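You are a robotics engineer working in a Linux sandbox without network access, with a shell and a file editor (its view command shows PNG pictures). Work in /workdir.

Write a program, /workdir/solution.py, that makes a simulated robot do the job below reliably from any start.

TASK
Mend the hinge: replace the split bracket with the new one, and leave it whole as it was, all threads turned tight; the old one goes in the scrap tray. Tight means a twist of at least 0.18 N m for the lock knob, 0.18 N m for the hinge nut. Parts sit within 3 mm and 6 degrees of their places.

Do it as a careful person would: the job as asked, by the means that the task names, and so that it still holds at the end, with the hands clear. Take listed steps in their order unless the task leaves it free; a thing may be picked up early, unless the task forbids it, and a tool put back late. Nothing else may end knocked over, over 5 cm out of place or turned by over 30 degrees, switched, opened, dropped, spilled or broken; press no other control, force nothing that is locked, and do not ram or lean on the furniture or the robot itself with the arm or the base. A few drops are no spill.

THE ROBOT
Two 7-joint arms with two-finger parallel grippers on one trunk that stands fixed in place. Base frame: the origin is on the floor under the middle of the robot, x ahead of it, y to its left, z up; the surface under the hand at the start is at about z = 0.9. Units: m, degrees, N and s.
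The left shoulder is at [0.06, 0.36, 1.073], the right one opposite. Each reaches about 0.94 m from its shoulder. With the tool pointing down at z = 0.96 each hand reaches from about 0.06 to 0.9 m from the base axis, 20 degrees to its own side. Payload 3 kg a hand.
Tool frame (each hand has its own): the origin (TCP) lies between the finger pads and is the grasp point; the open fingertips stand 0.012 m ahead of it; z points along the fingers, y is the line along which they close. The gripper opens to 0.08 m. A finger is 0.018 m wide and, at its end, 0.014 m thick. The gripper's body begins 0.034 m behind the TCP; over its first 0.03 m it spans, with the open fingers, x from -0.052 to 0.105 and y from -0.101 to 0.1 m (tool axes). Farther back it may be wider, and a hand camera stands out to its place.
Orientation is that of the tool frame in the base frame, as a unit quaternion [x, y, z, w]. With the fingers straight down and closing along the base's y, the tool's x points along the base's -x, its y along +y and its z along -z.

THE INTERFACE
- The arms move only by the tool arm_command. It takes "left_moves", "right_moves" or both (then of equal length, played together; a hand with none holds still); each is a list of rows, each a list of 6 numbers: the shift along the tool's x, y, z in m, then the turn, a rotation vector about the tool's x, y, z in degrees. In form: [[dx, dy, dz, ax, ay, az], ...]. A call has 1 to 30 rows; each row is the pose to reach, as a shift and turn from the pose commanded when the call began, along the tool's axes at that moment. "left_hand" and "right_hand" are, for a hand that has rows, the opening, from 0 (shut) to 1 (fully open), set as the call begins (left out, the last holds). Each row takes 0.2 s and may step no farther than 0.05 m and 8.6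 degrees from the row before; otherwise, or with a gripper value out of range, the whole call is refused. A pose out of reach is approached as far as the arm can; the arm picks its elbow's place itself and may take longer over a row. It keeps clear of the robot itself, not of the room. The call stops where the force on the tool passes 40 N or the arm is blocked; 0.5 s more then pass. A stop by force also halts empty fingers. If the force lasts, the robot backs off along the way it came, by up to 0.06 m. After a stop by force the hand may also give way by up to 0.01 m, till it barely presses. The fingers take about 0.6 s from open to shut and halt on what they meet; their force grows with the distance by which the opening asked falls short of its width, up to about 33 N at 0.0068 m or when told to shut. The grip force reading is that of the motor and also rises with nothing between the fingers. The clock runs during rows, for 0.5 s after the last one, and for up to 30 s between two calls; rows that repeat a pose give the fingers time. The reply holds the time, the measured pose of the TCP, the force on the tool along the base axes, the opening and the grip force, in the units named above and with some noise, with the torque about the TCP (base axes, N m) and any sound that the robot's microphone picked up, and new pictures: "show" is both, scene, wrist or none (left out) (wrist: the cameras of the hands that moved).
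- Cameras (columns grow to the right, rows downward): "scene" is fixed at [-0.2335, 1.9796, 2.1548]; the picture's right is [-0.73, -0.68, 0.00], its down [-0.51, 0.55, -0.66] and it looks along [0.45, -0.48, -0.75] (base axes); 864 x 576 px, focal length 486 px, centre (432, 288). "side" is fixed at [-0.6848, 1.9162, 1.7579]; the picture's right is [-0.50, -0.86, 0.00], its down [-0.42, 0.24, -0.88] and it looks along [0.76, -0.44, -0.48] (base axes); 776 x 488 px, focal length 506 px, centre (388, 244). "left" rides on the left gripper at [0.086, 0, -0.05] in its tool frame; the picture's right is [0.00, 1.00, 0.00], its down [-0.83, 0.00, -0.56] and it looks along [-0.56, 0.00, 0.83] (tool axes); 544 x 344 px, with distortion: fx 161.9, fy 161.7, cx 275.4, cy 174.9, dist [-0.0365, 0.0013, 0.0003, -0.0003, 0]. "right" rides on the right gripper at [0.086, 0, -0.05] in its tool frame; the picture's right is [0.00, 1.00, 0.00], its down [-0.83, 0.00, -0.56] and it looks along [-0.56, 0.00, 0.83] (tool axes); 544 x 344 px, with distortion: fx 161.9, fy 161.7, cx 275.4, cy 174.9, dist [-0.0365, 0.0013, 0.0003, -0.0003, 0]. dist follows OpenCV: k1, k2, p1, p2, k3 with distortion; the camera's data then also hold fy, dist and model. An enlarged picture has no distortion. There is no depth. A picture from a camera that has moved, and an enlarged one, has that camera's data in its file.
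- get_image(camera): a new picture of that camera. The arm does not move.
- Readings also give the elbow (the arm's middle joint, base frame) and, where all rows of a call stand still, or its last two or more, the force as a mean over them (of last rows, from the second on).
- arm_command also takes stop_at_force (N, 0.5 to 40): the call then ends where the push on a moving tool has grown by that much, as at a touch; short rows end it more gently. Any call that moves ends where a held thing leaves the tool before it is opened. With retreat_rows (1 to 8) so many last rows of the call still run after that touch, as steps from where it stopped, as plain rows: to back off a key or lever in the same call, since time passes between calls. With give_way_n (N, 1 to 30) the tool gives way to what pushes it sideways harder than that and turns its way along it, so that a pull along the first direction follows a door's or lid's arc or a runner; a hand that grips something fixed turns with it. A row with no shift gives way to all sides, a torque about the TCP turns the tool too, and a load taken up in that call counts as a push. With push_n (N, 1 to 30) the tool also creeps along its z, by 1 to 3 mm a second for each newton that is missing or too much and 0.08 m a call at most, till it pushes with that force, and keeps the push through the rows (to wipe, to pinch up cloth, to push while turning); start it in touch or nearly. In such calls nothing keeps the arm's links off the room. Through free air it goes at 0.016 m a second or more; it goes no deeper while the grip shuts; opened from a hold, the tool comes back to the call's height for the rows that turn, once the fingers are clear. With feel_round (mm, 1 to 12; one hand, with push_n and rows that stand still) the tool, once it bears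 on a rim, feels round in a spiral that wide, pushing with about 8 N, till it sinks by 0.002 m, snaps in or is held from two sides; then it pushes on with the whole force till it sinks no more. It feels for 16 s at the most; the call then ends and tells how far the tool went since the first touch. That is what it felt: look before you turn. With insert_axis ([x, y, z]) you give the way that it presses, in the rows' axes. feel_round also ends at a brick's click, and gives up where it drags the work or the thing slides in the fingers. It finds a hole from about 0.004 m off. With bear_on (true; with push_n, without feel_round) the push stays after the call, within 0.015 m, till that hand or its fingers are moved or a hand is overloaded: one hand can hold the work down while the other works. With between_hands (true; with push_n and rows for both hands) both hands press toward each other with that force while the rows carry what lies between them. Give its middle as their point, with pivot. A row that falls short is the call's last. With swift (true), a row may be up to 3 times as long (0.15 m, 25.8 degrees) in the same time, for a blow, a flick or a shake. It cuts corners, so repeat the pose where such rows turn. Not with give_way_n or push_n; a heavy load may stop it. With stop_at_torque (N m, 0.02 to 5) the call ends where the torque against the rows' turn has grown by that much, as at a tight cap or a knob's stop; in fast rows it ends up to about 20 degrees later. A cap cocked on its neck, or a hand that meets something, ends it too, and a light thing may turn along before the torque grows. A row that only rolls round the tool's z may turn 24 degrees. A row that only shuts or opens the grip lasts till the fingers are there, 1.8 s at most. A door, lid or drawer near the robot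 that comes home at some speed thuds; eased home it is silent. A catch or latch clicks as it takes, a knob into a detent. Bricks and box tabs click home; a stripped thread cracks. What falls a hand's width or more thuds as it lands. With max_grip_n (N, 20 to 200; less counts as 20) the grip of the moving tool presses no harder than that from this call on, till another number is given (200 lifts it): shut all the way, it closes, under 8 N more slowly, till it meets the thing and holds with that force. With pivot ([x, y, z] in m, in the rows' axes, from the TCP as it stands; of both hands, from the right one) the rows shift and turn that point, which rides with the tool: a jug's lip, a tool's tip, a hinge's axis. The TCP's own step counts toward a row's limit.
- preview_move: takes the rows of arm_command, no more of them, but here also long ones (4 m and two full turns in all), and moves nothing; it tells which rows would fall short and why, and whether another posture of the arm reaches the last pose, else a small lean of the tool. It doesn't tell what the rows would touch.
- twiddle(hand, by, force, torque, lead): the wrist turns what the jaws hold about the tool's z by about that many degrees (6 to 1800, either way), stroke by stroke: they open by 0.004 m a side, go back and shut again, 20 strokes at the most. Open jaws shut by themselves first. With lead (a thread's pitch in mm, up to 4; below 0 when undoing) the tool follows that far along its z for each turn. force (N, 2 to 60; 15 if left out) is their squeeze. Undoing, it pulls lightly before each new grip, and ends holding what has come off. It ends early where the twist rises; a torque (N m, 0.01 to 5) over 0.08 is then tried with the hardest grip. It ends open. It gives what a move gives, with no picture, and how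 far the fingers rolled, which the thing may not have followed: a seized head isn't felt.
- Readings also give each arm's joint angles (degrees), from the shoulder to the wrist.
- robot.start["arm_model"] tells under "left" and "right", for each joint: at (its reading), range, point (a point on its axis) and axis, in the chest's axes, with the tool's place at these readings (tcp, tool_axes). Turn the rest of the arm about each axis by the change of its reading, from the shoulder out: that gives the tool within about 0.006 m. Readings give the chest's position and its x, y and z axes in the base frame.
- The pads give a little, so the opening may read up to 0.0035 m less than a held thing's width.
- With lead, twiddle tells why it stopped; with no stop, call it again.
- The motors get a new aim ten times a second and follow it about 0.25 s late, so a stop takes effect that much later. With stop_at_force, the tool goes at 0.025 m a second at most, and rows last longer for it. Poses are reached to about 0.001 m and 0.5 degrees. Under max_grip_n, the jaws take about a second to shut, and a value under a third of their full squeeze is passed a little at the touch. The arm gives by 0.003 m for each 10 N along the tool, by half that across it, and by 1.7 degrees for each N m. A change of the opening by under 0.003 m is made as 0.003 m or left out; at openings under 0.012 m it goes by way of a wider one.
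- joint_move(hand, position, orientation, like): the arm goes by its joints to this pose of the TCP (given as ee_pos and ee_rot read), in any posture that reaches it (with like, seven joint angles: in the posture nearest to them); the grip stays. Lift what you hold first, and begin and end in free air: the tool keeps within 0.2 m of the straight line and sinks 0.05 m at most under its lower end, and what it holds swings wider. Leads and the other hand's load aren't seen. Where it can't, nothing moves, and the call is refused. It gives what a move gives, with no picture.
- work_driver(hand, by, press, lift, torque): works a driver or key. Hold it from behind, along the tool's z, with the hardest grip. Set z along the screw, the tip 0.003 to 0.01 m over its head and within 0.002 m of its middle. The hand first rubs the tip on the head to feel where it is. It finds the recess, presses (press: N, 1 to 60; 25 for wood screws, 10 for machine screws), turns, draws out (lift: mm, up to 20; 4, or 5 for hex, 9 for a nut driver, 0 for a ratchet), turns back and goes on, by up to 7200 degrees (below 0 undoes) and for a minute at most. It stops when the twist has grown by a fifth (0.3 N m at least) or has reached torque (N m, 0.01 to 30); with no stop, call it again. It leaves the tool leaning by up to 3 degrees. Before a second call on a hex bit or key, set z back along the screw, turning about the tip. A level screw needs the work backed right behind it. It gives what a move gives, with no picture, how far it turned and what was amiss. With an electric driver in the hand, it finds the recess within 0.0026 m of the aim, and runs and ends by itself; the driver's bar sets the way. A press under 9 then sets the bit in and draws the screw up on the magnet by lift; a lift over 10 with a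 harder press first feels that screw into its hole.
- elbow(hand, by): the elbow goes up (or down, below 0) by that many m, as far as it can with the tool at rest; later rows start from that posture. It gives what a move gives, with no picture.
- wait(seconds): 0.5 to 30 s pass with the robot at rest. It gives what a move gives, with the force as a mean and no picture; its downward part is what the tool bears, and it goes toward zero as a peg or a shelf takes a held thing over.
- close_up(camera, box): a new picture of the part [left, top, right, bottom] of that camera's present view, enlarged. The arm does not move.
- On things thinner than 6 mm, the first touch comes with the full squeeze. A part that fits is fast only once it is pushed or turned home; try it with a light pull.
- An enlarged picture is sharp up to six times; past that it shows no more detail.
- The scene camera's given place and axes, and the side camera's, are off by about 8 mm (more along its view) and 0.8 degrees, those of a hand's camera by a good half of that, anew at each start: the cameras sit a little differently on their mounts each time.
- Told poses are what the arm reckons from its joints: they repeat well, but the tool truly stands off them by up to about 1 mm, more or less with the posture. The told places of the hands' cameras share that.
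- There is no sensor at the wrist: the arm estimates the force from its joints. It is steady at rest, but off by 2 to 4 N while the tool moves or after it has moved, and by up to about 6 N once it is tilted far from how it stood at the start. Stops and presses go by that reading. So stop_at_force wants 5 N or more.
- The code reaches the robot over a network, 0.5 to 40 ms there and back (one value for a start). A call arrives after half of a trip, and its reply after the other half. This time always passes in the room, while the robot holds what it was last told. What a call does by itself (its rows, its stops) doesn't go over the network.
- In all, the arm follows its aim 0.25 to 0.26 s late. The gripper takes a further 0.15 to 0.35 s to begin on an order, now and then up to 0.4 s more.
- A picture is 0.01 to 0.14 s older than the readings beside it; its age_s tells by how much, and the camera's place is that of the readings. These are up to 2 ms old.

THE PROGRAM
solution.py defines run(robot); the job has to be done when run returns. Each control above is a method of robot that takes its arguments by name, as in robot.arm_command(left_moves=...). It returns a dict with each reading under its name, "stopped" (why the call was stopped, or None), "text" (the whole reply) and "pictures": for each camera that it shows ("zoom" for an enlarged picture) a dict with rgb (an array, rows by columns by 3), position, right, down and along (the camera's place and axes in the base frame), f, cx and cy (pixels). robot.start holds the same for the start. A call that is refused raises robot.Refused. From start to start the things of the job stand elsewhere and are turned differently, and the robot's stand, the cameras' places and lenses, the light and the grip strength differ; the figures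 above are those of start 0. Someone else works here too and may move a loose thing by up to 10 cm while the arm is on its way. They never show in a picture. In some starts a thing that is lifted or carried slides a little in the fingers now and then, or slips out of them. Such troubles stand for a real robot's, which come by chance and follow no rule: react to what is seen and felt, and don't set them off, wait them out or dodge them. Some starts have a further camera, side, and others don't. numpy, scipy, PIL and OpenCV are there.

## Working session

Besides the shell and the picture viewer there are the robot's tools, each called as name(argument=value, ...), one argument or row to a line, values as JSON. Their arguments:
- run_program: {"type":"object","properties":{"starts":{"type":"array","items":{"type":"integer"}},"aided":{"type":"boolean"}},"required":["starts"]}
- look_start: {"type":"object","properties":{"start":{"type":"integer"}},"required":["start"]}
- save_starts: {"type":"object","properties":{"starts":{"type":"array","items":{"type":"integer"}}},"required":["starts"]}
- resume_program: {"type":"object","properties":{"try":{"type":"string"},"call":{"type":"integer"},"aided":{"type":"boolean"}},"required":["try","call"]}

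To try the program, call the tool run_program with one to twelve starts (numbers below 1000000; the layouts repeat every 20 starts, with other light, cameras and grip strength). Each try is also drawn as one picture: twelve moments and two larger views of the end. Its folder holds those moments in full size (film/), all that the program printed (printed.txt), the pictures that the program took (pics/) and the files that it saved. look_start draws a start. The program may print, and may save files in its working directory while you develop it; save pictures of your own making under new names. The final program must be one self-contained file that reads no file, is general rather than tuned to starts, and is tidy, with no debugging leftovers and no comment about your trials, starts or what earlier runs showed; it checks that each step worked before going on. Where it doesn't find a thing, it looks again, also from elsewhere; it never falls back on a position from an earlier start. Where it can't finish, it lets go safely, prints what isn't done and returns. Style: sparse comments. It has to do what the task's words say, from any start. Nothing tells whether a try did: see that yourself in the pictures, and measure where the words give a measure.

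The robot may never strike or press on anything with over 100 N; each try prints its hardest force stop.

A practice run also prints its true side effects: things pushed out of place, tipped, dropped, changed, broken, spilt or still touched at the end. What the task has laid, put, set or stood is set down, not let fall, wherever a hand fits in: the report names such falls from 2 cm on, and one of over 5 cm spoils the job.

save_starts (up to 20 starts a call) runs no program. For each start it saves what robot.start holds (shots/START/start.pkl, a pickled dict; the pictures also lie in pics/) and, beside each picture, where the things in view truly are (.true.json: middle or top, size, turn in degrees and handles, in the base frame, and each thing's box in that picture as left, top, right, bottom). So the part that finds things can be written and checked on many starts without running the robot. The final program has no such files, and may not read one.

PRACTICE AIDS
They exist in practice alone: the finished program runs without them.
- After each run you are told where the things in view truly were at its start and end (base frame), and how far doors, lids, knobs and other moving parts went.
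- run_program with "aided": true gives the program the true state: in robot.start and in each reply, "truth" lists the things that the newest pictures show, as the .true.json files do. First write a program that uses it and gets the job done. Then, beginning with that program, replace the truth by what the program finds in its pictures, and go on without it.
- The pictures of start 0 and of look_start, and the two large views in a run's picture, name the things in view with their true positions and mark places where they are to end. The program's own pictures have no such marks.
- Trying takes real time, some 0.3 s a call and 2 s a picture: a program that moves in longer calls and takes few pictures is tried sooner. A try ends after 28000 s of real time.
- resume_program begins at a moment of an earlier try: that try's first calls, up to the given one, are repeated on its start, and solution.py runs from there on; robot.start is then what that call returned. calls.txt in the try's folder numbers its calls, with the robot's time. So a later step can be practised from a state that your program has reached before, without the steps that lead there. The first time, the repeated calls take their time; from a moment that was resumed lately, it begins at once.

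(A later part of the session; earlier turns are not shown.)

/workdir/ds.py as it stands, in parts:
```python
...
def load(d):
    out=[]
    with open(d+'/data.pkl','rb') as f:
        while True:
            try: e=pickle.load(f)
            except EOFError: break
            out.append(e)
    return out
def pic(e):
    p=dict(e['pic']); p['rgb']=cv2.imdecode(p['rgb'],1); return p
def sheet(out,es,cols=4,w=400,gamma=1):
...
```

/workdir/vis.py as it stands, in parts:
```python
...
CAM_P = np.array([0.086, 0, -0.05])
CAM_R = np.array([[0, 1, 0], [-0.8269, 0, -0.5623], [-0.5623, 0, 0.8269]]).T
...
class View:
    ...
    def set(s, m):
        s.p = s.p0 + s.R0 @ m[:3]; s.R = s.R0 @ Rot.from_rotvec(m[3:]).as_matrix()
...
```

```bash
cd /workdir && cat ds.py dd.py cal.py ih.py ev.py w1.py w2.py
```

```text
import pickle,cv2,numpy as np,glob
def load(d):
    out=[]
    with open(d+'/data.pkl','rb') as f:
        while True:
            try: e=pickle.load(f)
            except EOFError: break
            out.append(e)
    return out
def pic(e):
    p=dict(e['pic']); p['rgb']=cv2.imdecode(p['rgb'],1); return p
def sheet(out,es,cols=4,w=400,gamma=1):
    from mont import mont
    ims=[]
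    for e in es:
        im=pic(e)['rgb'][...,::-1].copy() if isinstance(e,dict) else e
        if gamma!=1: im=(255*(im/255.)**gamma).astype('u1')
        if isinstance(e,dict): cv2.putText(im,e['tag']+' '+e['arm'][0],(4,20),0,0.7,(0,255,0),2)
        ims.append(im)
    mont(out,ims,cols,w)
import ds,numpy as np,cv2,pickle
from vis import *
M=pickle.load(open('mounts.pkl','rb'))
STS=(0,1,2,3,5,7,9,12,14,15)
DD={st:ds.load('runs/007_start%d'%st) for st in STS}
def KK(st,arm): 
    x=M[st,arm]; return np.array([x[6],x[7]-.058,0])
def view(st,e): return View(ds.pic(e),M[st,e['arm']][:6])
def grid(im,xr,yr,res,step=.01):
    im=im.copy()
    for x in np.arange(np.ceil(xr[0]/step)*step,xr[1],step):
        u=int(round((x-xr[0])/res)); cv2.line(im,(u,0),(u,8),(0,255,0)); cv2.putText(im,'%d'%round(x*1000),(u-8,20),0,.35,(0,255,0))
        for y in np.arange(np.ceil(yr[0]/step)*step,yr[1],step): cv2.circle(im,(u,int(round((y-yr[0])/res))),1,(0,255,0),-1)
    return im
PT=dict(nutB=('hinge nut',0,.016),nutA=('hinge nut',0,.016),knob=('lock knob',-.0015,.023),cheek=('hinge cheek',.054,.008),spacer=('spacer block',0,.022),handle=('handle arm',-.0735,.02),ring=('friction ring',0,.008),old=('split bracket',.077,.028),new=('bracket',.077,.028))
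def truth(e,k,near=None):
    c=[t for t in e['truth'] if t['name']==PT[k][0]]
    if not c: return None
    near=e['p'] if near is None else near
    c.sort(key=lambda t: np.linalg.norm(np.array(t['centre'])[:2]-near[:2]))
    t=c[0]; a=np.radians(t['yaw'])
    return np.r_[np.array(t['centre'])+[PT[k][1]*np.cos(a),PT[k][1]*np.sin(a),-PT[k][2]/2],wrap(t['yaw']+180),0]
import ds,numpy as np,cv2,pickle,vis
from vis import *
np.set_printoptions(precision=2,suppress=True,linewidth=200)
M={}
for st in (0,1,2,3,5,7,9,12,14,15):
    D=ds.load('runs/007_start%d'%st)
    sp=[t for t in D[0]['truth'] if t['name']=='spacer block'][0]['centre']; K=np.array([sp[0],sp[1]-.087,0])
    for arm in ('right','left'):
        vs=[View(ds.pic(e)) for e in D if e['tag']=='calib' and e['arm']==arm]
        spots=[];sc=[]
        for v in vs:
            sp=[]
            for s in (.058,.116):
                c=search(v,NUT,np.r_[K+[0,s,.978],0,0],.02,[0],.0005)
                p,q=refine([v],NUT,c[0][0],(3,3,0,0,0)); sp.append(p[:3]+[0,0,.016]); sc.append(q)
            spots.append(sp)
        x,r=calibrate(vs,spots)
        M[st,arm]=x
        print(st,arm[0],'t',x[:3]*1000,'w',np.degrees(x[3:6]),'K',(x[6:9]-K-[0,.058,.994])*1000,'th %.2f'%np.degrees(x[9]),'res',np.abs(r).max(1),'sc %.2f'%min(sc))
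pickle.dump(M,open('mounts.pkl','wb'))
from dd import *
import sys,collections,time
from mont import mont
np.set_printoptions(precision=1,suppress=True,linewidth=200)
ROUND=('nutA','nutB','ring')
G=dict(nutA=(0,.018),nutB=(0,.018),knob=(0,.023),cheek=(.048,.013),spacer=(0,.018),handle=(-.075,.014),ring=(0,.013),old=(.07,.0335),new=(.07,.0335))
def inhand(v,k,p0,pitches=(0,)):
    E=EDGES[k]; C=[]
    for a in pitches:
        g=np.array([G[k][0],0,G[k][1]]); q=p0.copy(); q[4]=a; q[:3]+=Rz(q[3])@(g-Ry(a)@g)
        for dz in (-.006,-.004,-.002,0,.002,.004):
            C+=search(v,E,q+[0,0,dz,0,0],.01,[0] if k in ROUND else (-3,-2,-1,0,1,2,3),.0005,1)
    C.sort(key=lambda c:-c[1])
    return max((refine([v],E,c[0],(3,3,3,0 if k in ROUND else 3,5)) for c in C[:3]),key=lambda r:r[1])
if __name__=='__main__':
  R=collections.defaultdict(list);ims=collections.defaultdict(list)
  for st in STS:
    for i,e in enumerate(DD[st]):
        w=e['tag'].split()
        if len(w)!=2 or w[0] not in ('grip','lift','over','stuck') or w[1] not in EDGES or e['w']<.01: continue
        k=w[1]; t=truth(e,k)
        v=view(st,e); tp,tR=v.tool(); yaw=np.degrees(np.arctan2(-tR[1,0],-tR[0,0]))
        if t is None or np.linalg.norm(t[:2]-tp[:2])>.1: continue
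        th=yaw if k in ROUND else yaw+(180*round(wrap(t[3]-yaw)/180) if k!='knob' else 180*(round(wrap(t[3]-yaw)/36)%2))
        p0=np.r_[tp-Rz(th)@[G[k][0],0,G[k][1]],th,0]
        p,q=inhand(v,k,p0)
        g=np.array([G[k][0],0,G[k][1]])
        err=Rz(-yaw)@(p[:3]-t[:3])*1000
        R[k].append((*err,wrap(p[3]-t[3]) if k not in ROUND+('knob',) else 0,p[4],q,st,i,*(Rz(-yaw)@(p[:3]-p0[:3])*1000)))
        im=draw(v,EDGES[k],p); cv2.putText(im,'%d %s %.2f %s %.1f'%(st,e['tag'],q,err,p[4]),(3,16),0,.55,(0,255,255),2); ims[k].append((q,np.abs(err).max(),im))
  for k in R:
    a=np.array(R[k]); print(k,len(a),'mean',a[:,:5].mean(0),'sd',a[:,:5].std(0),'max',np.abs(a[:,:5]).max(0),'score %.2f min %.2f'%(a[:,5].mean(),a[:,5].min()),'y in hand sd %.2f'%a[:,9].std())
  mont('v/a.png',[max(ims[k],key=lambda r:r[1])[2] for k in ims]+[min(ims[k],key=lambda r:r[0])[2] for k in ('knob','ring','new')],4,480)
  pickle.dump(dict(R),open('ih.pkl','wb'))
from dd import *
import sys,collections
np.set_printoptions(precision=1,suppress=True,linewidth=200)
ROUND=('nutA','nutB','ring')
R=collections.defaultdict(list); OFF=collections.defaultdict(list)
for st in STS:
    for i,e in enumerate(DD[st]):
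        w=e['tag'].split()
        if len(w)!=2 or w[0] not in ('look','pre','after') or w[1] not in EDGES: continue
        k=w[1]; t=truth(e,k)
        if t is None or np.linalg.norm(t[:2]-e['p'][:2])>.12: continue
        v=view(st,e); E=EDGES[k]
        c=search(v,E,t,.008,[0] if k in ROUND else (-6,-3,0,3,6) if k=='knob' else (-2,-1,0,1,2),.0005)
        p,q=max((refine(v,E,c[0],(3,3,0,0 if k in ROUND else 3,0)) for c in c[:2]),key=lambda r:r[1])
        R[k,w[0]].append((*((p[:2]-t[:2])*1000),wrap(p[3]-t[3]),q,st,i))
        uv,n,d,ee,ww=probe(v,E,p,3)
        P,T=place(E,p); N=np.cross(T,[0,0,1]); sc=((v.project(P+N*1e-3)-uv)*n).sum(1)
        kk=np.maximum(ee,0)**2*np.exp(-.5*(d/2)**2); m=kk.sum(1)*(ww>0)*(np.abs(sc)>1.5)
        OFF[k.rstrip('AB')].append(((kk*d).sum(1)/(kk.sum(1)+1e-6)/sc*m,m,ee.max(1)*(ww>0),ww>0))
for k in sorted(R):
    a=np.array(R[k]); print(k,len(a),'mean',a[:,:3].mean(0),'sd',a[:,:3].std(0),'max',np.abs(a[:,:3]).max(0),'score %.2f min %.2f'%(a[:,3].mean(),a[:,3].min()),a[np.abs(a[:,:2]).max(1)>2][:,4:].astype(int).tolist())
im=np.zeros((1300,1900,3),'u1'); org=dict(nut=(1700,150),knob=(1400,170),cheek=(200,170),spacer=(1600,450),handle=(1100,480),ring=(1650,750),old=(200,800),new=(200,1120))
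for k,L in OFF.items():
    A=np.array(L,float).sum(0); off=A[0]/(A[1]+1e-6); q=A[2]/(A[3]+1e-6); E=EDGES[k]; N=np.cross(E[:,3:6],[0,0,1])
    for j in range(len(E)):
        if E[j,7]: continue
        a=E[j,:2]*6000+org[k]; b=a+N[j,:2]*off[j]*40
        cv2.line(im,tuple(a.astype(int).tolist()),tuple(b.astype(int).tolist()),(0,int(255*np.clip(q[j],0,1)),int(255*(1-np.clip(q[j],0,1)))),1); cv2.circle(im,tuple(a.astype(int).tolist()),1,(255,255,255))
cv2.line(im,(20,20),(60,20),(255,255,255),2)
cv2.imwrite('v/a.png',im)
from dd import *
import glob,json,time,sys
np.set_printoptions(precision=2,suppress=True,linewidth=200)
for s in range(20):
    T={}
    for f in glob.glob(f'shots/{s}/pics/*.true.json'):
        for t in json.load(open(f))['things']: T[t['name']]=t
    d=pickle.load(open(f'shots/{s}/start.pkl','rb')); line='%2d'%s
    for k,z in (('cheek',.97),('new',.9)):
        t=truth(dict(truth=list(T.values()),p=np.zeros(3)),k)
        for arm in ('left','right') if k=='cheek' else ('left',):
            v=View(d['pictures'][arm]); t0=time.time()
            C=wide(v,k,np.array([v.p[0]+.1,v.p[1],z]),.4)
            ok=[np.linalg.norm(c[0][:2]-t[:2])<.02 and abs(wrap(c[0][3]-t[3]))<10 for c in C]
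            key=lambda c:c[1]+c[2]+c[3]
            g=max([c for c,o in zip(C,ok) if o],key=key,default=None); b=max([c for c,o in zip(C,ok) if not o],key=key)
            line+=' | %s %s '%(k[0],arm[0])+('%.2f %.2f %.2f'%g[1:] if g else '---- ---- ----')+' /%.2f %.2f %.2f'%b[1:]
    print(line,'%.1fs'%(time.time()-t0),flush=True)
from dd import *
import glob,json,time,sys
np.set_printoptions(precision=2,suppress=True,linewidth=200)
for s in range(20):
    T={}
    for f in glob.glob(f'shots/{s}/pics/*.true.json'):
        for t in json.load(open(f))['things']: T[t['name']]=t
    d=pickle.load(open(f'shots/{s}/start.pkl','rb')); line='%2d'%s
    t=truth(dict(truth=list(T.values()),p=np.zeros(3)),'cheek')
    for arm in ('left','right'):
        v=View(d['pictures'][arm]); C=wide(v,'nut',np.r_[v.p[0]+.1,v.p[1],.978],.4,6); line+=' | '
        for c in C[:3]: line+='%.2f %.2f %.1f (%.0f %.0f)  '%(*c[1:],*((c[0][:2]-t[:2])*1000))
    if s%3==0: print(line)
import collections
R=collections.defaultdict(list)
for st in (0,1,2,3,9,12,15):
    for i,e in enumerate(DD[st]):
        if e['tag'] not in ('wide studs old','wide studs bare','wide studs spacer') and not (e['tag']=='tray' and 'dist' in e['pic']): continue
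        v=view(st,e)
        for k in ('nutA','knob','ring','spacer','cheek','handle','tray'):
            if k=='tray':
                ts=[np.r_[t['top'][:2],.9,90,0] for t in e['truth'] if t['name']=='hinge scrap' and e['tag']=='tray']
                if not ts: continue
            else: ts=[truth(dict(e,truth=[t]),k) for t in e['truth'] if t['name']==PT[k][0]]
            ts=[t for t in ts if t[2]<.905]
            if not ts: continue
            C=wide(v,k,np.r_[v.p[:2],.9],.25,6)
            ok=[any(np.linalg.norm(c[0][:2]-t[:2])<.008 for t in ts) for c in C]
            key=lambda c:c[1]+c[2]+c[3]
            g=max([c for c,o in zip(C,ok) if o],key=key,default=(0,0,0,0)); b=max([c for c,o in zip(C,ok) if not o],key=key)
            R[k].append((min(np.linalg.norm(t[:2]-v.p[:2]) for t in ts),*g[1:],*b[1:]))
for k in R:
    if not any(r[0]<.24 and r[1]>0 for r in R[k]): print(k,np.array(R[k])[:3]); continue
    a=np.array(R[k]); near=a[a[:,0]<.24]; print(k,len(a),len(near),'missed',(near[:,1]==0).sum(),'good min',near[near[:,1]>0][:,1:4].min(0),'med',np.median(near[:,1:4],0),'bad max',a[:,4:].max(0),'med',np.median(a[:,4:],0),'lost',(near[:,1:4].sum(1)<near[:,4:].sum(1)).sum())
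```

View /workdir/start0/pics/000_scene.png

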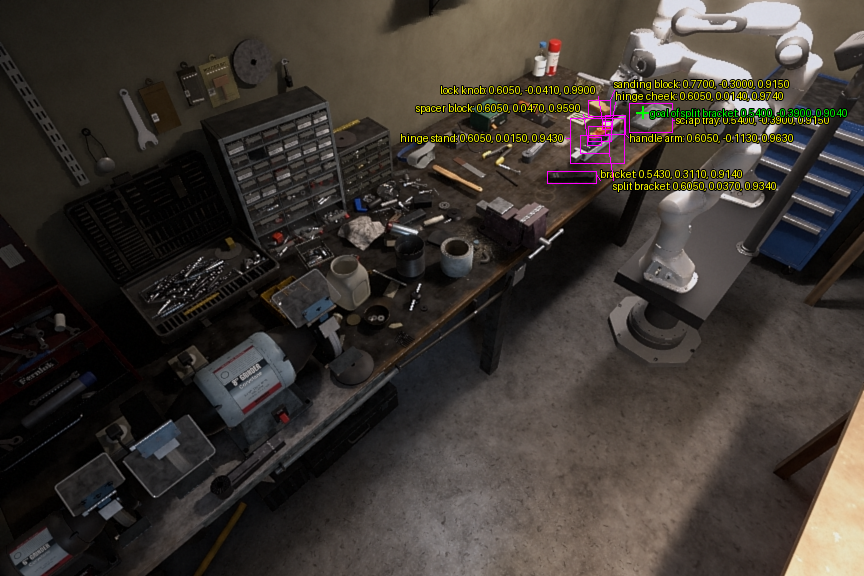

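```bash
cd /workdir && ls runs runs/007_start0 runs/007_start0/film | head -60; cat runs/007_start0/log.txt | cut -c1-220 | sed -n 1,110p
```

```text
runs:
002_start0
003_start0
004_start0
005_start0
005_start1
006_start0
006_start1
006_start10
006_start2
006_start4
006_start6
007_start0
007_start1
007_start12
007_start14
007_start15
007_start2
007_start3
007_start5
007_start7
007_start9
008_start9

runs/007_start0:
calls.txt
data.pkl
film
film.png
log.txt
pics
printed.txt
solution.py

runs/007_start0/film:
00_0s.png
01_12s.png
02_31s.png
03_42s.png
04_54s.png
05_77s.png
06_90s.png
07_111s.png
08_124s.png
09_143s.png
10_174s.png
11_188s.png
   0    truth new [0.543, 0.311, 0.914] -132.0 0 [0.9, 0.928]
   8 r calib t 6.2 p [0.6511, 0.0181, 1.0836] yaw 0.0 F [0.0, -1.4, -0.4] M 0.07 w 0.0799 0.2 j [22.2, 77.3, 36.2] 
  12 r calib t 7.5 p [0.6906, 0.0178, 1.124] yaw 0.0 F [0.2, -1.2, -0.3] M -0.07 w 0.0799 0.2 j [23.5, 55.8, 34.1] 
  16 r calib t 9.1 p [0.5829, 0.0176, 1.0863] yaw 0.0 F [1.6, -2.1, 1.2] M 0.2 w 0.0799 0.0 j [26.3, 110.3, 49.8] 
  21 r calib t 12.5 p [0.6052, 0.0541, 1.0737] yaw 90.0 F [-1.5, -0.3, 0.9] M 0.01 w 0.0799 0.0 j [18.6, 83.9, -46.8] 
  26 r calib t 14.6 p [0.5691, 0.0179, 1.074] yaw 180.0 F [0.1, -1.1, -0.4] M 0.17 w 0.0799 0.1 j [4.1, 98.3, -136.1] 
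  29 r calib t 15.9 p [0.5192, 0.0177, 1.1034] yaw 180.0 F [0.4, -1.0, -0.9] M 0.16 w 0.0799 0.0 j [2.7, 105.1, -136.6] 
  41 l calib t 25.1 p [0.6504, 0.018, 1.0838] yaw 0.0 F [-1.5, -0.8, 0.0] M -0.02 w 0.0799 0.0 j [19.9, 83.7, 33.0] 
  45 l calib t 26.4 p [0.6911, 0.0183, 1.124] yaw 0.0 F [0.7, -1.6, 2.5] M -0.07 w 0.0799 0.1 j [20.5, 64.8, 31.3] 
  47 l calib t 28.0 p [0.5824, 0.0173, 1.0866] yaw 0.0 F [0.5, 0.2, 2.0] M 0.08 w 0.0799 0.0 j [23.7, 115.1, 46.1] 
  52 l calib t 31.3 p [0.6047, -0.0181, 1.0744] yaw -90.0 F [1.0, -1.2, -1.0] M 0.02 w 0.0799 0.1 j [17.2, 90.4, -50.7] 
  56 l calib t 33.4 p [0.5689, 0.0182, 1.0737] yaw -180.0 F [-1.6, -1.3, 2.0] M 0.04 w 0.0799 0.1 j [4.8, 103.8, -141.2] 
  58 l calib t 34.8 p [0.5194, 0.018, 1.1039] yaw -180.0 F [-0.6, -1.1, 2.1] M -0.08 w 0.0799 0.0 j [4.3, 110.1, -141.9] 
  76    truth nutB [0.605, 0.076, 0.986] -90.0 0 [0.978, 0.994]
  83    truth nutB [0.605, 0.076, 0.986] -90.0 0 [0.978, 0.994]
  85 l at nutB t 50.2 p [0.605, 0.0757, 0.9953] yaw -216.5 F [-1.4, -0.7, 1.8] M 0.08 w 0.0346 0.0 j [7.0, 109.3, -184.0] 
 110 l undo 0 rise 0.0011 t 54.1 p [0.6051, 0.0762, 0.9964] yaw 71.5 F [-3.1, 4.1, 2.5] M 0.07 w 0.025 33.2 j [34.6, 109.1, 97.7] 
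 145 l undo 1 rise 0.0007 t 61.7 p [0.6053, 0.0761, 0.9975] yaw 71.5 F [-2.1, 3.3, 2.2] M -0.07 w 0.025 33.0 j [34.6, 109.1, 97.9] 
 182 l undo 2 rise 0.0009 t 69.2 p [0.6054, 0.0763, 0.9982] yaw 71.5 F [-2.9, 4.3, 3.7] M -0.25 w 0.0247 33.2 j [31.5, 108.8, 98.6] 
 215 l undo 3 rise 0.0008 t 76.7 p [0.6049, 0.0757, 0.9989] yaw 71.5 F [0.1, 1.6, 2.4] M -0.15 w 0.025 33.1 j [29.4, 109.0, 98.6] 
 242 l undo 4 rise 0.0004 t 83.3 p [0.605, 0.0759, 0.9992] yaw 71.5 F [-0.4, 0.5, 2.9] M 0.14 w 0.0247 32.8 j [30.4, 109.0, 98.6] 
 271 l undo 5 rise 0.0010 t 90.5 p [0.605, 0.076, 1.0004] yaw 71.5 F [-0.4, 0.3, -0.8] M -0.11 w 0.025 32.5 j [30.5, 108.9, 98.6] 
 301 l undo 6 rise 0.0008 t 97.7 p [0.6052, 0.0754, 1.0011] yaw 71.5 F [-2.4, -0.2, -1.7] M -0.03 w 0.025 33.1 j [28.9, 108.8, 99.1] 
 330 l undo 7 rise 0.0024 t 105.0 p [0.6054, 0.0754, 1.0036] yaw 71.5 F [-1.4, -0.5, 1.4] M 0.09 w 0.0247 32.7 j [27.7, 108.6, 99.1] 
 334 l pull t 105.7 p [0.6055, 0.0756, 1.0066] yaw 71.5 F [-2.0, -0.3, 0.9] M -0.01 w 0.0247 33.1 j [27.7, 108.4, 98.9] 
 337    truth nutB [0.606, 0.076, 1.016] 53.0 0 [1.008, 1.025]
 351 l over nutB t 111.8 p [0.52, 0.0801, 0.9295] yaw 0.0 F [0.1, -1.2, 0.3] M 0.04 w 0.0247 32.9 j [25.2, 129.0, 32.6] 
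 351    truth nutB [0.52, 0.08, 0.92] -18.0 0 [0.912, 0.928]
 351    in hand nutB over [-0.     -0.0001  0.0005] 0.47593873361481087 0.0247
 361 l down nutB t 116.5 p [0.5202, 0.0805, 0.9176] yaw 0.0 F [-1.2, -0.9, 5.5] M 0.28 w 0.0247 32.8 j [25.1, 128.9, 32.9] 
 361    short by -0.00040000000000006697
 363 l open nutB t 117.5 p [0.52, 0.0803, 0.9163] yaw 0.0 F [0.0, -1.7, 1.5] M 0.28 w 0.0346 0.0 j [25.1, 128.9, 32.9] 
 366    truth nutB [0.52, 0.08, 0.908] -18.0 0 [0.9, 0.916]
 374    truth nutA [0.605, 0.018, 0.986] -90.0 0 [0.978, 0.994]
 380    truth nutA [0.605, 0.018, 0.986] -90.0 0 [0.978, 0.994]
 383 l at nutA t 129.1 p [0.6054, 0.0182, 0.9957] yaw -221.1 F [-1.0, -0.5, 2.0] M 0.23 w 0.0346 0.0 j [17.6, 102.0, -184.4] 
 401 l undo 0 rise 0.0009 t 132.6 p [0.6051, 0.0182, 0.9966] yaw 66.9 F [-2.3, 0.2, 2.5] M 0.01 w 0.0247 33.1 j [50.0, 101.7, 93.4] 
 423 l undo 1 rise 0.0005 t 139.4 p [0.605, 0.0182, 0.9967] yaw 66.9 F [0.0, 1.0, 2.0] M -0.02 w 0.0252 33.6 j [51.4, 101.7, 93.1] 
 449 l undo 2 rise 0.0008 t 146.5 p [0.6051, 0.0179, 0.9978] yaw 66.9 F [1.1, -0.4, 2.1] M 0.05 w 0.0247 33.0 j [50.1, 101.6, 93.7] 
 467 l undo 3 rise -0.0005 t 153.3 p [0.6051, 0.0182, 0.9983] yaw 66.9 F [-0.6, 1.5, 0.8] M 0.11 w 0.025 33.2 j [52.1, 101.7, 93.0] 
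 488 l undo 4 rise 0.0017 t 160.3 p [0.6051, 0.0184, 0.9998] yaw 66.9 F [-2.0, -0.7, 1.0] M 0.03 w 0.0248 32.7 j [51.0, 101.6, 93.4] 
 504 l undo 5 rise 0.0012 t 167.4 p [0.6052, 0.0183, 1.0006] yaw 66.9 F [0.1, 0.2, -0.5] M -0.01 w 0.0247 32.6 j [50.5, 101.7, 93.8] 
 518 l undo 6 rise -0.0002 t 174.5 p [0.6052, 0.0179, 1.0008] yaw 66.9 F [-1.1, 1.1, -0.8] M 0.05 w 0.0252 32.9 j [49.6, 101.5, 93.8] 
 536 l undo 7 rise 0.0029 t 181.4 p [0.6056, 0.0182, 1.0034] yaw 66.9 F [-0.5, -1.0, 1.1] M -0.01 w 0.0247 33.1 j [50.6, 101.3, 93.5] 
 539 l pull t 182.1 p [0.6056, 0.0175, 1.0068] yaw 66.9 F [0.5, -1.5, 0.3] M -0.09 w 0.0247 33.2 j [50.6, 101.0, 93.6] 
 542    truth nutA [0.605, 0.018, 1.016] 54.0 0 [1.008, 1.025]
 544 l STOP t 184.3 p [0.5291, 0.0201, 1.0253] yaw 6.3 F [1.1, -0.5, 1.9] M 0.11 w 0.0 24.6 j [48.6, 115.5, 41.2] ['stopped in row 4 (left hand): the held thing left the tool; the commanded pose is now the measured one']
 550 l over nutA t 188.2 p [0.5205, 0.0195, 0.9305] yaw -0.0 F [0.2, 0.6, 0.6] M -0.06 w 0.0 24.8 j [47.0, 121.4, 33.6] 
 550    truth nutA [0.52, 0.08, 0.908] -18.0 0 [0.9, 0.916]
 550    in hand nutA over [-0.0005  0.0605 -0.0125] -5.109213996340458 0.0
```

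```bash
cd /workdir && for s in 0 1 2 3 5 7 9 12 14 15; do echo -n "$s: "; tail -1 runs/007_start$s/log.txt | cut -c1-120; done; grep -E " on | pull test|twist|STOP| down | short" runs/007_start9/log.txt | tail -62 | cut -c1-190
```

```text
0:  550    in hand nutA over [-0.0005  0.0605 -0.0125] -5.109213996340458 0.0
1: 1338    in hand ring over [-0.1745  0.0375 -0.0891] -89.99999999999999 0.0
2: 1166    in hand new stuck [ 0.0007  0.0002 -0.0002] 0.16208162922305291 0.0347
3: 1165    in hand new stuck [-0.0001 -0.0005  0.0001] -0.1624863950020199 0.0344
5: 1153    in hand new over [ 0.049  -0.0849 -0.0902] 173.0 0.0
7:  974    in hand handle lift [ 0.0004  0.0007 -0.0301] -0.16236591970621816 0.0
9: 2210    truth nutB [0.455, 0.176, 0.986] 121.0 0 [0.978, 0.994]
12: 1262    in hand spacer stuck [-0.0002  0.0013  0.0003] 0.16208162922305291 0.0248
14: 1273    in hand ring stuck [ 0.0009 -0.0005  0.0006] 0.1895491407221641 0.0427
15: 1913    in hand nutB over [-0.0549 -0.0203 -0.0134] 66.30743792626328 0.0
1004 r STOP t 353.7 p [0.306, -0.0847, 0.9145] yaw 90.3 F [-0.2, -0.6, -0.2] M 0.1 w 0.0217 40.2 j [-10.6, 158.7, -70.9] ["stopped in row 2 (right hand): the force on the tool changed by as 
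1004 r down handle t 353.7 p [0.306, -0.0847, 0.9145] yaw 90.3 F [-0.2, -0.6, -0.2] M 0.1 w 0.0217 40.2 j [-10.6, 158.7, -70.9] ["stopped in row 2 (right hand): the force on the tool changed
1004    short by 0.00019999999999986695
1066 r STOP t 380.1 p [0.3701, -0.105, 0.9128] yaw 0.5 F [-0.6, -0.4, 0.6] M 0.09 w 0.043 39.8 j [-36.2, 151.6, 1.1] ["stopped in row 2 (right hand): the force on the tool changed by as much
1066 r down ring t 380.1 p [0.3701, -0.105, 0.9128] yaw 0.5 F [-0.6, -0.4, 0.6] M 0.09 w 0.043 39.8 j [-36.2, 151.6, 1.1] ["stopped in row 2 (right hand): the force on the tool changed by as
1066    short by 0.0003999999999998449
1125 r down old t 410.3 p [0.39, -0.2972, 0.9376] yaw 90.0 F [-1.0, -1.6, -1.6] M -0.03 w 0.035 40.3 j [-20.2, 165.2, -97.5] 
1125    short by -9.999999999998899e-05
1200 l STOP t 445.5 p [0.4553, 0.1302, 0.9544] yaw -90.0 F [-1.3, -0.1, -0.6] M 0.17 w 0.0348 40.0 j [83.6, 143.6, -52.0] ["stopped in row 3 (left hand): the force on the tool changed by as 
1200 l down new t 445.5 p [0.4553, 0.1302, 0.9544] yaw -90.0 F [-1.3, -0.1, -0.6] M 0.17 w 0.0348 40.0 j [83.6, 143.6, -52.0] ["stopped in row 3 (left hand): the force on the tool changed by
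1200    short by 0.00039999999999995595
1247 l STOP t 467.4 p [0.4555, 0.1467, 0.9662] yaw -89.8 F [1.3, 2.1, 1.4] M 0.23 w 0.025 40.0 j [80.7, 144.2, -51.0] ["stopped in row 2 (left hand): the force on the tool changed by as much
1247 l down spacer t 467.4 p [0.4555, 0.1467, 0.9662] yaw -89.8 F [1.3, 2.1, 1.4] M 0.23 w 0.025 40.0 j [80.7, 144.2, -51.0] ["stopped in row 2 (left hand): the force on the tool changed by 
1247    short by -9.999999999998899e-05
1313 r down ring t 496.2 p [0.4548, 0.0592, 0.961] yaw 90.0 F [-1.4, 0.5, 3.1] M 0.03 w 0.043 39.9 j [-73.7, 118.6, -63.4] 
1313    short by 9.999999999998899e-05
1366 r STOP t 517.8 p [0.4552, -0.0146, 0.9679] yaw 90.0 F [-0.6, -1.5, -0.9] M 0.15 w 0.0215 40.1 j [-36.5, 129.3, -30.6] ["stopped in row 2 (right hand): the force on the tool changed by a
1366 r down handle t 517.8 p [0.4552, -0.0146, 0.9679] yaw 90.0 F [-0.6, -1.5, -0.9] M 0.15 w 0.0215 40.1 j [-36.5, 129.3, -30.6] ["stopped in row 2 (right hand): the force on the tool chang
1366    short by 0.00010000000000010001
1425 l STOP t 545.7 p [0.4553, 0.1082, 0.9828] yaw -90.0 F [-0.1, 2.3, 3.3] M 0.23 w 0.0395 39.7 j [79.3, 140.0, -50.8] ["stopped in row 2 (left hand): the force on the tool changed by as mu
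1425 l down cheek t 545.7 p [0.4553, 0.1082, 0.9828] yaw -90.0 F [-0.1, 2.3, 3.3] M 0.23 w 0.0395 39.7 j [79.3, 140.0, -50.8] ["stopped in row 2 (left hand): the force on the tool changed by
1425    short by 0.000300000000000078
1499 r STOP t 577.1 p [0.455, 0.0602, 1.0068] yaw 235.8 F [1.9, 1.1, -6.5] M 0.0 w 0.041 40.2 j [-77.4, 116.9, -200.6] ["stopped in row 2 (right hand): the force on the tool changed by as mu
1499 r down knob t 577.1 p [0.455, 0.0602, 1.0068] yaw 235.8 F [1.9, 1.1, -6.5] M 0.0 w 0.041 40.2 j [-77.4, 116.9, -200.6] ["stopped in row 2 (right hand): the force on the tool changed by 
1499    short by 0.0004999999999999449
1514 r on 0 sink 0.0011 t 580.2 p [0.4547, 0.0605, 1.0057] yaw -52.2 F [-0.9, -3.5, -4.4] M -0.17 w 0.041 39.5 j [-60.5, 112.4, 61.1] 
1517 r pull test 0.0000 t 580.9 p [0.4547, 0.0605, 1.0057] yaw -52.2 F [0.8, -0.4, -11.3] M -0.17 w 0.041 39.5 j [-60.4, 112.5, 60.9] 
1543 r on 1 sink 0.0012 t 589.3 p [0.4545, 0.0605, 1.006] yaw -52.2 F [-0.6, -0.3, -2.0] M 0.09 w 0.041 40.1 j [-60.3, 112.7, 60.7] 
1565 r on 2 sink 0.0009 t 596.3 p [0.4543, 0.0605, 1.0048] yaw -52.2 F [-2.4, 0.6, -1.6] M -0.01 w 0.041 39.1 j [-60.4, 112.7, 60.7] 
1589 r on 3 sink 0.0020 t 603.5 p [0.4544, 0.0608, 1.0033] yaw -52.2 F [-1.7, 2.0, -2.4] M -0.01 w 0.041 39.9 j [-60.2, 112.9, 60.4] 
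1617 r on 4 sink 0.0012 t 610.5 p [0.4545, 0.0608, 1.0029] yaw -52.2 F [-2.8, 1.2, -1.7] M -0.14 w 0.041 40.5 j [-60.5, 112.6, 60.7] 
1646 r on 5 sink 0.0010 t 617.5 p [0.4542, 0.0608, 1.0023] yaw -52.2 F [-0.6, 2.4, -3.7] M -0.17 w 0.0408 39.9 j [-60.3, 112.8, 60.5] 
1676 r STOP t 624.4 p [0.454, 0.0608, 1.0011] yaw -21.2 F [-3.5, -1.7, -0.1] M -0.36 w 0.041 40.0 j [-60.2, 113.2, 30.8] ['stopped in row 13 (right hand): the torque grew by the amount asked
1676 r on 6 sink 0.0004 t 624.4 p [0.454, 0.0608, 1.0011] yaw -21.2 F [-3.5, -1.7, -0.1] M -0.36 w 0.041 40.0 j [-60.2, 113.2, 30.8] ['stopped in row 13 (right hand): the torque grew by the 
1693    twist [-0.36, 0.68, 0.68, 0.42, 0.59] -0.03
1758 l down nutA t 654.2 p [0.4547, 0.1183, 1.0012] yaw 67.5 F [0.1, -1.6, 3.3] M 0.14 w 0.0245 40.4 j [35.3, 140.2, 99.6] 
1758    short by -0.0003999999999997339
1775 l on 0 sink 0.0006 t 657.3 p [0.4544, 0.1183, 1.0006] yaw -220.5 F [-3.2, -0.9, 3.9] M 0.22 w 0.0245 40.1 j [61.2, 140.1, -184.2] 
1779 l pull test 0.0000 t 658.0 p [0.4544, 0.1183, 1.0006] yaw -220.5 F [-1.5, -2.5, -3.2] M 0.21 w 0.0245 40.3 j [61.2, 140.1, -184.1] 
1801 l on 1 sink 0.0008 t 665.6 p [0.4545, 0.1183, 1.0001] yaw -220.5 F [-1.6, -0.8, 0.5] M 0.28 w 0.025 40.0 j [57.3, 140.2, -185.1] 
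1822 l on 2 sink 0.0010 t 672.6 p [0.4542, 0.1185, 0.9993] yaw -220.5 F [-2.4, 1.3, 2.9] M 0.25 w 0.0245 40.6 j [57.4, 140.3, -184.9] 
1843 l on 3 sink 0.0011 t 680.0 p [0.4541, 0.1182, 0.9983] yaw -220.5 F [-4.7, 1.4, 2.3] M 0.2 w 0.025 40.2 j [56.5, 140.3, -185.2] 
1865 l on 4 sink 0.0007 t 687.3 p [0.4542, 0.1182, 0.9976] yaw -220.5 F [-1.1, -0.8, 1.5] M 0.21 w 0.025 40.4 j [55.6, 140.4, -185.6] 
1891 l on 5 sink 0.0008 t 694.3 p [0.454, 0.1184, 0.997] yaw -220.5 F [-4.2, 2.0, 2.1] M 0.2 w 0.0245 39.8 j [54.0, 140.5, -185.8] 
1920 l on 6 sink 0.0009 t 701.9 p [0.4542, 0.1186, 0.9957] yaw -220.5 F [-5.5, 1.6, 1.9] M 0.06 w 0.025 39.8 j [50.0, 140.6, -186.4] 
1942 l STOP t 707.9 p [0.4555, 0.1178, 0.9956] yaw -9.5 F [1.4, -1.2, 1.2] M 0.13 w 0.0245 40.1 j [33.6, 140.2, 22.1] ['stopped in row 6 (left hand): the torque grew by the amount asked; the
1942 l on 7 sink 0.0002 t 707.9 p [0.4555, 0.1178, 0.9956] yaw -9.5 F [1.4, -1.2, 1.2] M 0.13 w 0.0245 40.1 j [33.6, 140.2, 22.1] ['stopped in row 6 (left hand): the torque grew by the amoun
1963    twist [0.13, 0.46, 0.54, 0.66, 0.62] 0.23
2028 l STOP t 733.5 p [0.4545, 0.1763, 1.0007] yaw 74.2 F [-2.0, 1.5, 1.7] M 0.23 w 0.0245 40.0 j [14.7, 145.3, 96.7] ["stopped in row 2 (left hand): the force on the tool changed by as much
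2028 l down nutB t 733.5 p [0.4545, 0.1763, 1.0007] yaw 74.2 F [-2.0, 1.5, 1.7] M 0.23 w 0.0245 40.0 j [14.7, 145.3, 96.7] ["stopped in row 2 (left hand): the force on the tool changed by as
2028    short by -0.00020000000000020002
2045 l on 0 sink 0.0007 t 736.6 p [0.4544, 0.1762, 1.0] yaw -213.8 F [-0.2, 3.7, 4.9] M 0.27 w 0.0245 39.6 j [48.2, 145.3, -182.1] 
2049 l pull test 0.0000 t 737.3 p [0.4544, 0.1762, 1.0] yaw -213.8 F [2.1, 0.0, -4.6] M 0.22 w 0.0245 40.0 j [48.2, 145.4, -182.0] 
2070 l on 1 sink 0.0007 t 744.7 p [0.4544, 0.1762, 0.9989] yaw -214.0 F [-1.0, 2.8, 2.4] M 0.33 w 0.025 39.5 j [48.1, 145.2, -183.5] 
2088 l on 2 sink 0.0010 t 751.7 p [0.4545, 0.176, 0.998] yaw -214.0 F [-3.6, 2.0, 2.5] M 0.29 w 0.0248 39.8 j [45.5, 145.3, -184.5] 
2105 l on 3 sink 0.0007 t 758.5 p [0.4545, 0.1761, 0.9973] yaw -214.0 F [-2.1, 3.9, 0.3] M 0.18 w 0.0245 39.5 j [46.0, 145.3, -184.2] 
2129 l on 4 sink 0.0009 t 765.5 p [0.4544, 0.1763, 0.9965] yaw -214.0 F [-1.7, 3.6, 1.8] M 0.11 w 0.025 40.6 j [46.9, 145.3, -183.6] 
2155 l on 5 sink 0.0007 t 772.5 p [0.4546, 0.1763, 0.9958] yaw -214.0 F [-3.8, 2.8, 1.6] M 0.24 w 0.0245 40.4 j [47.8, 145.4, -183.5] 
2176 l on 6 sink 0.0009 t 780.0 p [0.4546, 0.1762, 0.9951] yaw -214.0 F [-0.2, 3.9, 2.1] M 0.27 w 0.025 40.4 j [45.6, 145.4, -184.4] 
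2191 l STOP t 785.9 p [0.4546, 0.1758, 0.9946] yaw -20.4 F [-0.5, 2.1, 1.1] M 0.18 w 0.0248 39.7 j [18.6, 145.6, 3.2] ['stopped in row 7 (left hand): the torque grew by the amount asked; the
2191 l on 7 sink 0.0003 t 785.9 p [0.4546, 0.1758, 0.9946] yaw -20.4 F [-0.5, 2.1, 1.1] M 0.18 w 0.0248 39.7 j [18.6, 145.6, 3.2] ['stopped in row 7 (left hand): the torque grew by the amoun
2207    twist [0.18, 0.49, 0.57, 0.57, 0.4] 0.19
```

```bash
cd /workdir && python3 -c "
import ds,cv2
D=ds.load('runs/007_start9')
es=[e for e in D if e['tag'] in ('wide studs bare','wide studs spacer','tray','survey','wide studs end')]
ds.sheet('v/a.png',es[:6],3,600)
"; cat mont.py; grep -c . runs/007_start9/calls.txt; tail -3 runs/007_start9/calls.txt | cut -c1-200
```

```text
import sys,cv2,numpy as np
def mont(out, files, cols=2, w=None):
    ims=[cv2.imread(f) if isinstance(f,str) else f for f in files]
    if w: ims=[cv2.resize(i,(w,int(i.shape[0]*w/i.shape[1])),interpolation=cv2.INTER_CUBIC if w>i.shape[1] else cv2.INTER_AREA) for i in ims]
    H=max(i.shape[0] for i in ims);W=max(i.shape[1] for i in ims)
    rows=(len(ims)+cols-1)//cols
    a=np.zeros((rows*H,cols*W,3),np.uint8)
    for k,i in enumerate(ims):
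        a[k//cols*H:k//cols*H+i.shape[0],k%cols*W:k%cols*W+i.shape[1]]=i
        if isinstance(files[k],str): cv2.putText(a,files[k].split('/')[-1],(k%cols*W+3,k//cols*H+14),0,0.45,(0,255,0),1)
    cv2.imwrite(out,a)
if __name__=='__main__':
    mont(sys.argv[1],sys.argv[4:],int(sys.argv[2]),int(sys.argv[3]) or None)
594
592 793.6 s arm_command
593 793.6 s close_up
594 793.6 s get_image
```

View /workdir/v/a.png

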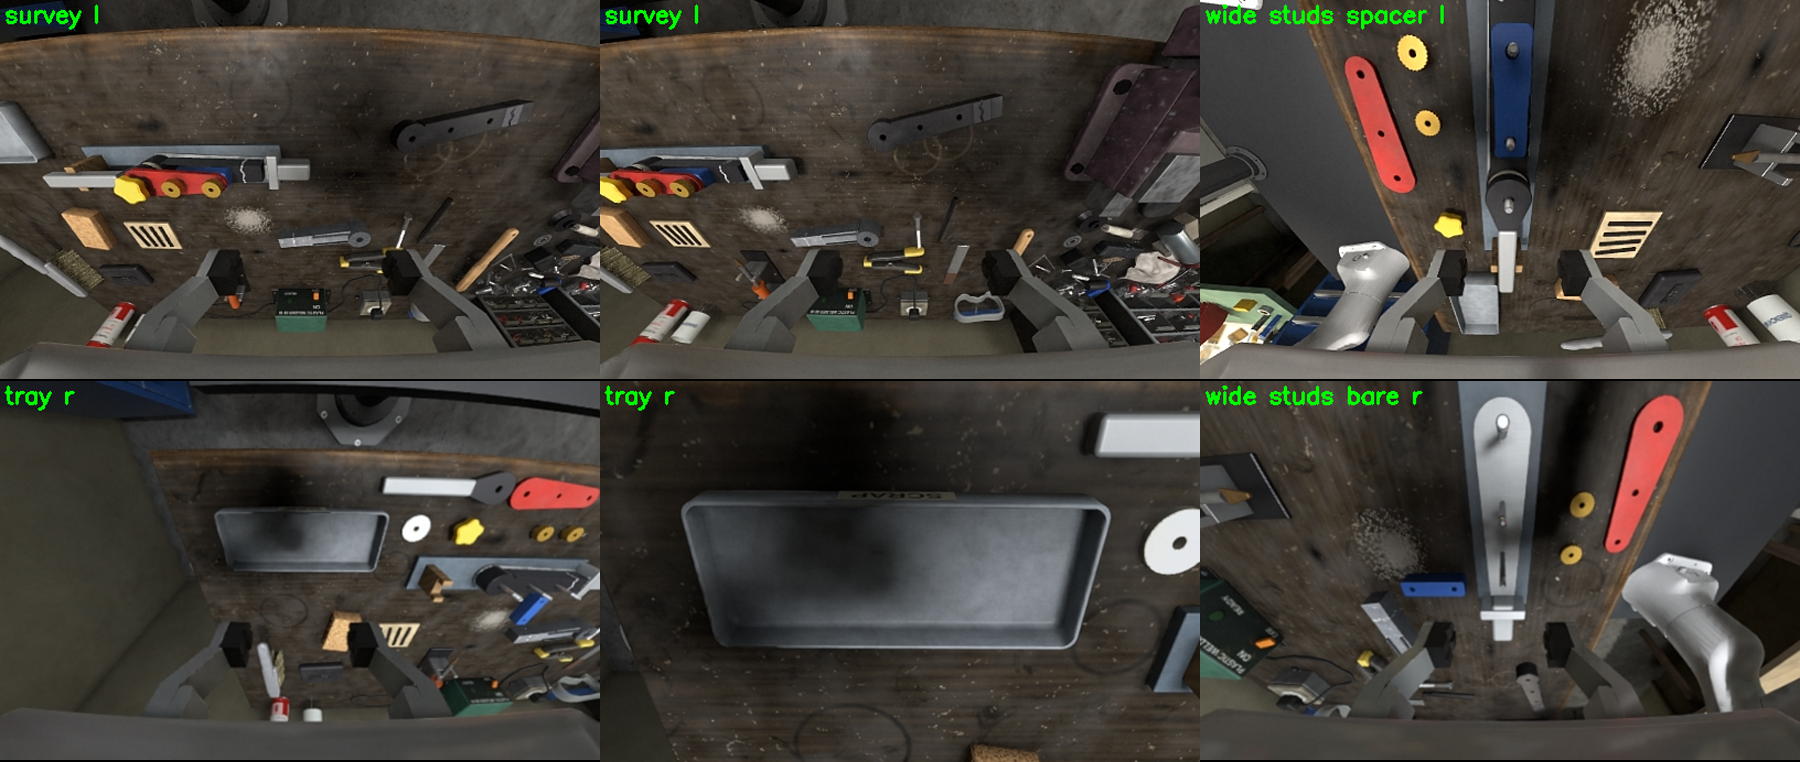

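```bash
cd /workdir && python3 - <<'E'
import pickle,numpy as np,glob,json
from vis import *
np.set_printoptions(precision=3,suppress=True,linewidth=200)
A=[]
for s in range(20):
    d=pickle.load(open(f'shots/{s}/start.pkl','rb'))
    for a in ('left','right'):
        v=View(d['pictures'][a]); R=Rot.from_quat(d[a+'_ee_rot']).as_matrix()
        A.append(np.r_[(R.T@(v.p0-d[a+'_ee_pos'])-CAM_P)*1000, Rot.from_matrix((R@CAM_R).T@v.R0).as_rotvec(degrees=True), v.pic['f'],v.pic['cx'],v.pic['cy']])
A=np.array(A); print(A.mean(0),A.std(0),np.abs(A).max(0)); print(d.keys(), d['pictures']['left'].keys(), d['arm_model']['left'].keys() if isinstance(d['arm_model']['left'],dict) else '')
R=pickle.load(open('ih.pkl','rb'))
for k,a in R.items():
    a=np.array(a); print(k,len(a),'pitch mean %.2f sd %.2f max %.2f'%(a[:,4].mean(),a[:,4].std(),np.abs(a[:,4]).max()))
import ds
D=ds.load('runs/007_start9'); print(set(ds.pic(e)['rgb'].shape for e in D[:30]))
E
python3 cal.py | cut -c1-130; cat runs/007_start0/printed.txt | head; grep -h "out of reach" runs/00[5-7]*/log.txt | sed 's/.*\] \[/[/' | cut -c1-400 | head -3
```

```text
[  0.078   0.025  -0.446  -0.001   0.038  -0.003 161.9   275.4   174.9  ] [0.522 0.462 0.451 0.056 0.048 0.063 0.    0.    0.   ] [  2.097   0.9     1.676   0.116   0.123   0.12  161.9   275.4   174.9  ]
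dict_keys(['stopped', 'text', 'time_s', 'left_ee_pos', 'left_ee_rot', 'left_force', 'left_moment', 'left_grip_width', 'left_grip_force', 'left_joint angles', 'left_elbow', 'right_ee_pos', 'right_ee_rot', 'right_force', 'right_moment', 'right_grip_width', 'right_grip_force', 'right_joint angles', 'right_elbow', 'chest position', 'chest axes', 'pictures', 'arm_model']) dict_keys(['position', 'right', 'down', 'along', 'f', 'cx', 'cy', 'fy', 'dist', 'model', 'age_s', 'rgb']) dict_keys(['at', 'range', 'point', 'axis', 'slides', 'tcp', 'tool_axes'])
nutB 25 pitch mean -0.05 sd 0.50 max 1.01
nutA 25 pitch mean -0.33 sd 0.77 max 2.07
knob 24 pitch mean -1.18 sd 1.45 max 4.35
cheek 33 pitch mean 0.21 sd 0.38 max 1.65
spacer 43 pitch mean 0.14 sd 0.27 max 0.73
handle 31 pitch mean -0.01 sd 0.48 max 0.96
ring 34 pitch mean -0.41 sd 0.41 max 1.21
old 24 pitch mean -0.23 sd 0.45 max 0.88
new 23 pitch mean 0.23 sd 0.44 max 1.22
{(346, 544, 3), (344, 544, 3)}
0 r t [-0.22  2.03  6.56] w [0.09 0.06 0.08] K [0.02 0.9  0.34] th 89.99 res [0.07 0.13 0.09 0.11 0.1  0.05] sc 0.85
0 l t [-3.21 -3.63  3.37] w [ 0.37 -0.36  1.07] K [0.36 0.7  0.3 ] th 89.90 res [0.13 0.17 0.18 0.15 0.14 0.19] sc 0.79
1 r t [ 0.74 -0.88  0.97] w [-0.12 -0.03 -0.04] K [0.73 0.7  0.44] th 90.15 res [0.13 0.12 0.14 0.15 0.25 0.12] sc 0.86
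1 l t [-0.66  0.06  2.89] w [ 0.45 -0.07  0.02] K [ 0.46  0.14 -0.35] th 89.98 res [0.13 0.16 0.18 0.15 0.23 0.13] sc 0.87
2 r t [-0.66 -2.63  9.1 ] w [-0.54 -0.12 -0.09] K [ 0.72 -0.16 -0.11] th 89.86 res [0.38 0.13 0.3  0.11 0.11 0.07] sc 0.75
2 l t [-1.59 -2.25  2.64] w [ 0.49 -0.12 -0.19] K [ 0.38  0.   -0.02] th 89.98 res [0.11 0.12 0.14 0.34 0.14 0.18] sc 0.87
3 r t [ 5.53 -2.52 -0.15] w [-0.03 -0.28 -0.03] K [ 1.11 -0.23  0.04] th 90.22 res [0.2  0.11 0.12 0.14 0.19 0.05] sc 0.81
3 l t [ 1.22 -0.41  2.99] w [ 0.04  0.53 -0.2 ] K [ 0.47 -0.18 -0.16] th 89.96 res [0.25 0.08 0.33 0.15 0.09 0.05] sc 0.90
5 r t [1.04 2.72 2.38] w [-0.31 -0.04 -0.14] K [-0.55 -0.59  0.63] th 89.87 res [0.48 0.14 0.09 0.22 0.09 0.15] sc 0.88
5 l t [ 2.82  0.73 -0.38] w [-0.15 -0.11  0.52] K [-1.62 -0.59 -0.02] th 89.60 res [0.61 0.27 0.09 0.17 0.25 0.11] sc 0.88
7 r t [-1.03  1.16 -6.57] w [ 0.28  0.   -0.31] K [ 0.84 -0.77  0.98] th 90.11 res [0.16 0.05 0.16 0.22 0.09 0.09] sc 0.88
7 l t [ 1.38 -5.23  2.61] w [ 0.15 -0.15  0.04] K [-0.05 -0.98  0.03] th 89.95 res [0.35 0.05 0.29 0.1  0.17 0.14] sc 0.84
9 r t [2.15 5.21 0.5 ] w [ 0.08  0.12 -0.07] K [-0.72  0.48  0.13] th 89.83 res [0.13 0.16 0.05 0.15 0.08 0.07] sc 0.88
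9 l t [-4.82  0.86  0.16] w [ 0.23 -0.09 -0.08] K [-0.28  0.44 -0.02] th 89.83 res [0.13 0.05 0.05 0.24 0.08 0.12] sc 0.88
12 r t [ 2.15 -3.69  1.75] w [ 0.48  0.08 -0.12] K [-0.63  0.03 -0.16] th 89.96 res [0.11 0.2  0.16 0.28 0.14 0.31] sc 0.87
12 l t [-4.03 -4.68  4.12] w [ 0.17 -0.08  0.47] K [-0.35 -0.29 -0.53] th 89.77 res [0.21 0.13 0.21 0.12 0.09 0.08] sc 0.84
14 r t [-3.1  -0.68 -0.38] w [ 0.38  0.01 -0.56] K [ 0.33  0.33 -0.12] th 90.10 res [0.06 0.09 0.26 0.21 0.14 0.06] sc 0.87
14 l t [-1.87 -2.57 -5.28] w [ 0.24 -0.06 -0.06] K [ 0.45 -0.06 -0.54] th 90.14 res [0.17 0.08 0.15 0.13 0.27 0.15] sc 0.87
15 r t [1.06 3.69 2.5 ] w [ 0.32 -0.71  0.5 ] K [ 0.3  -0.15  0.04] th 89.54 res [0.24 0.16 0.43 0.51 0.17 0.31] sc 0.86
15 l t [-0.5  -3.78 -5.7 ] w [ 0.16 -0.34  0.53] K [0.03 0.15 0.57] th 90.01 res [0.19 0.29 0.2  0.09 0.12 0.01] sc 0.89
Traceback (most recent call last):
  File "solution.py", line 291, in run
    Job(robot).run()
    ~~~~~~~~~~~~~~^^
  File "solution.py", line 268, in run
    s.unscrew(L, 'nutA'); s.park(L, 'nutA', -0.085, 0.06, None)
['right hand out of reach, approached as far as the arm can: row 1 (row 1: the arm is stretched; short by 0.011 m and 0.0 degrees)']
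['right hand out of reach, approached as far as the arm can: row 1 (row 1: the arm is stretched; short by 0.011 m and 0.0 degrees)']
['right hand out of reach, approached as far as the arm can: row 6 (row 6: the arm is stretched; short by 0.038 m and 0.0 degrees)']
```

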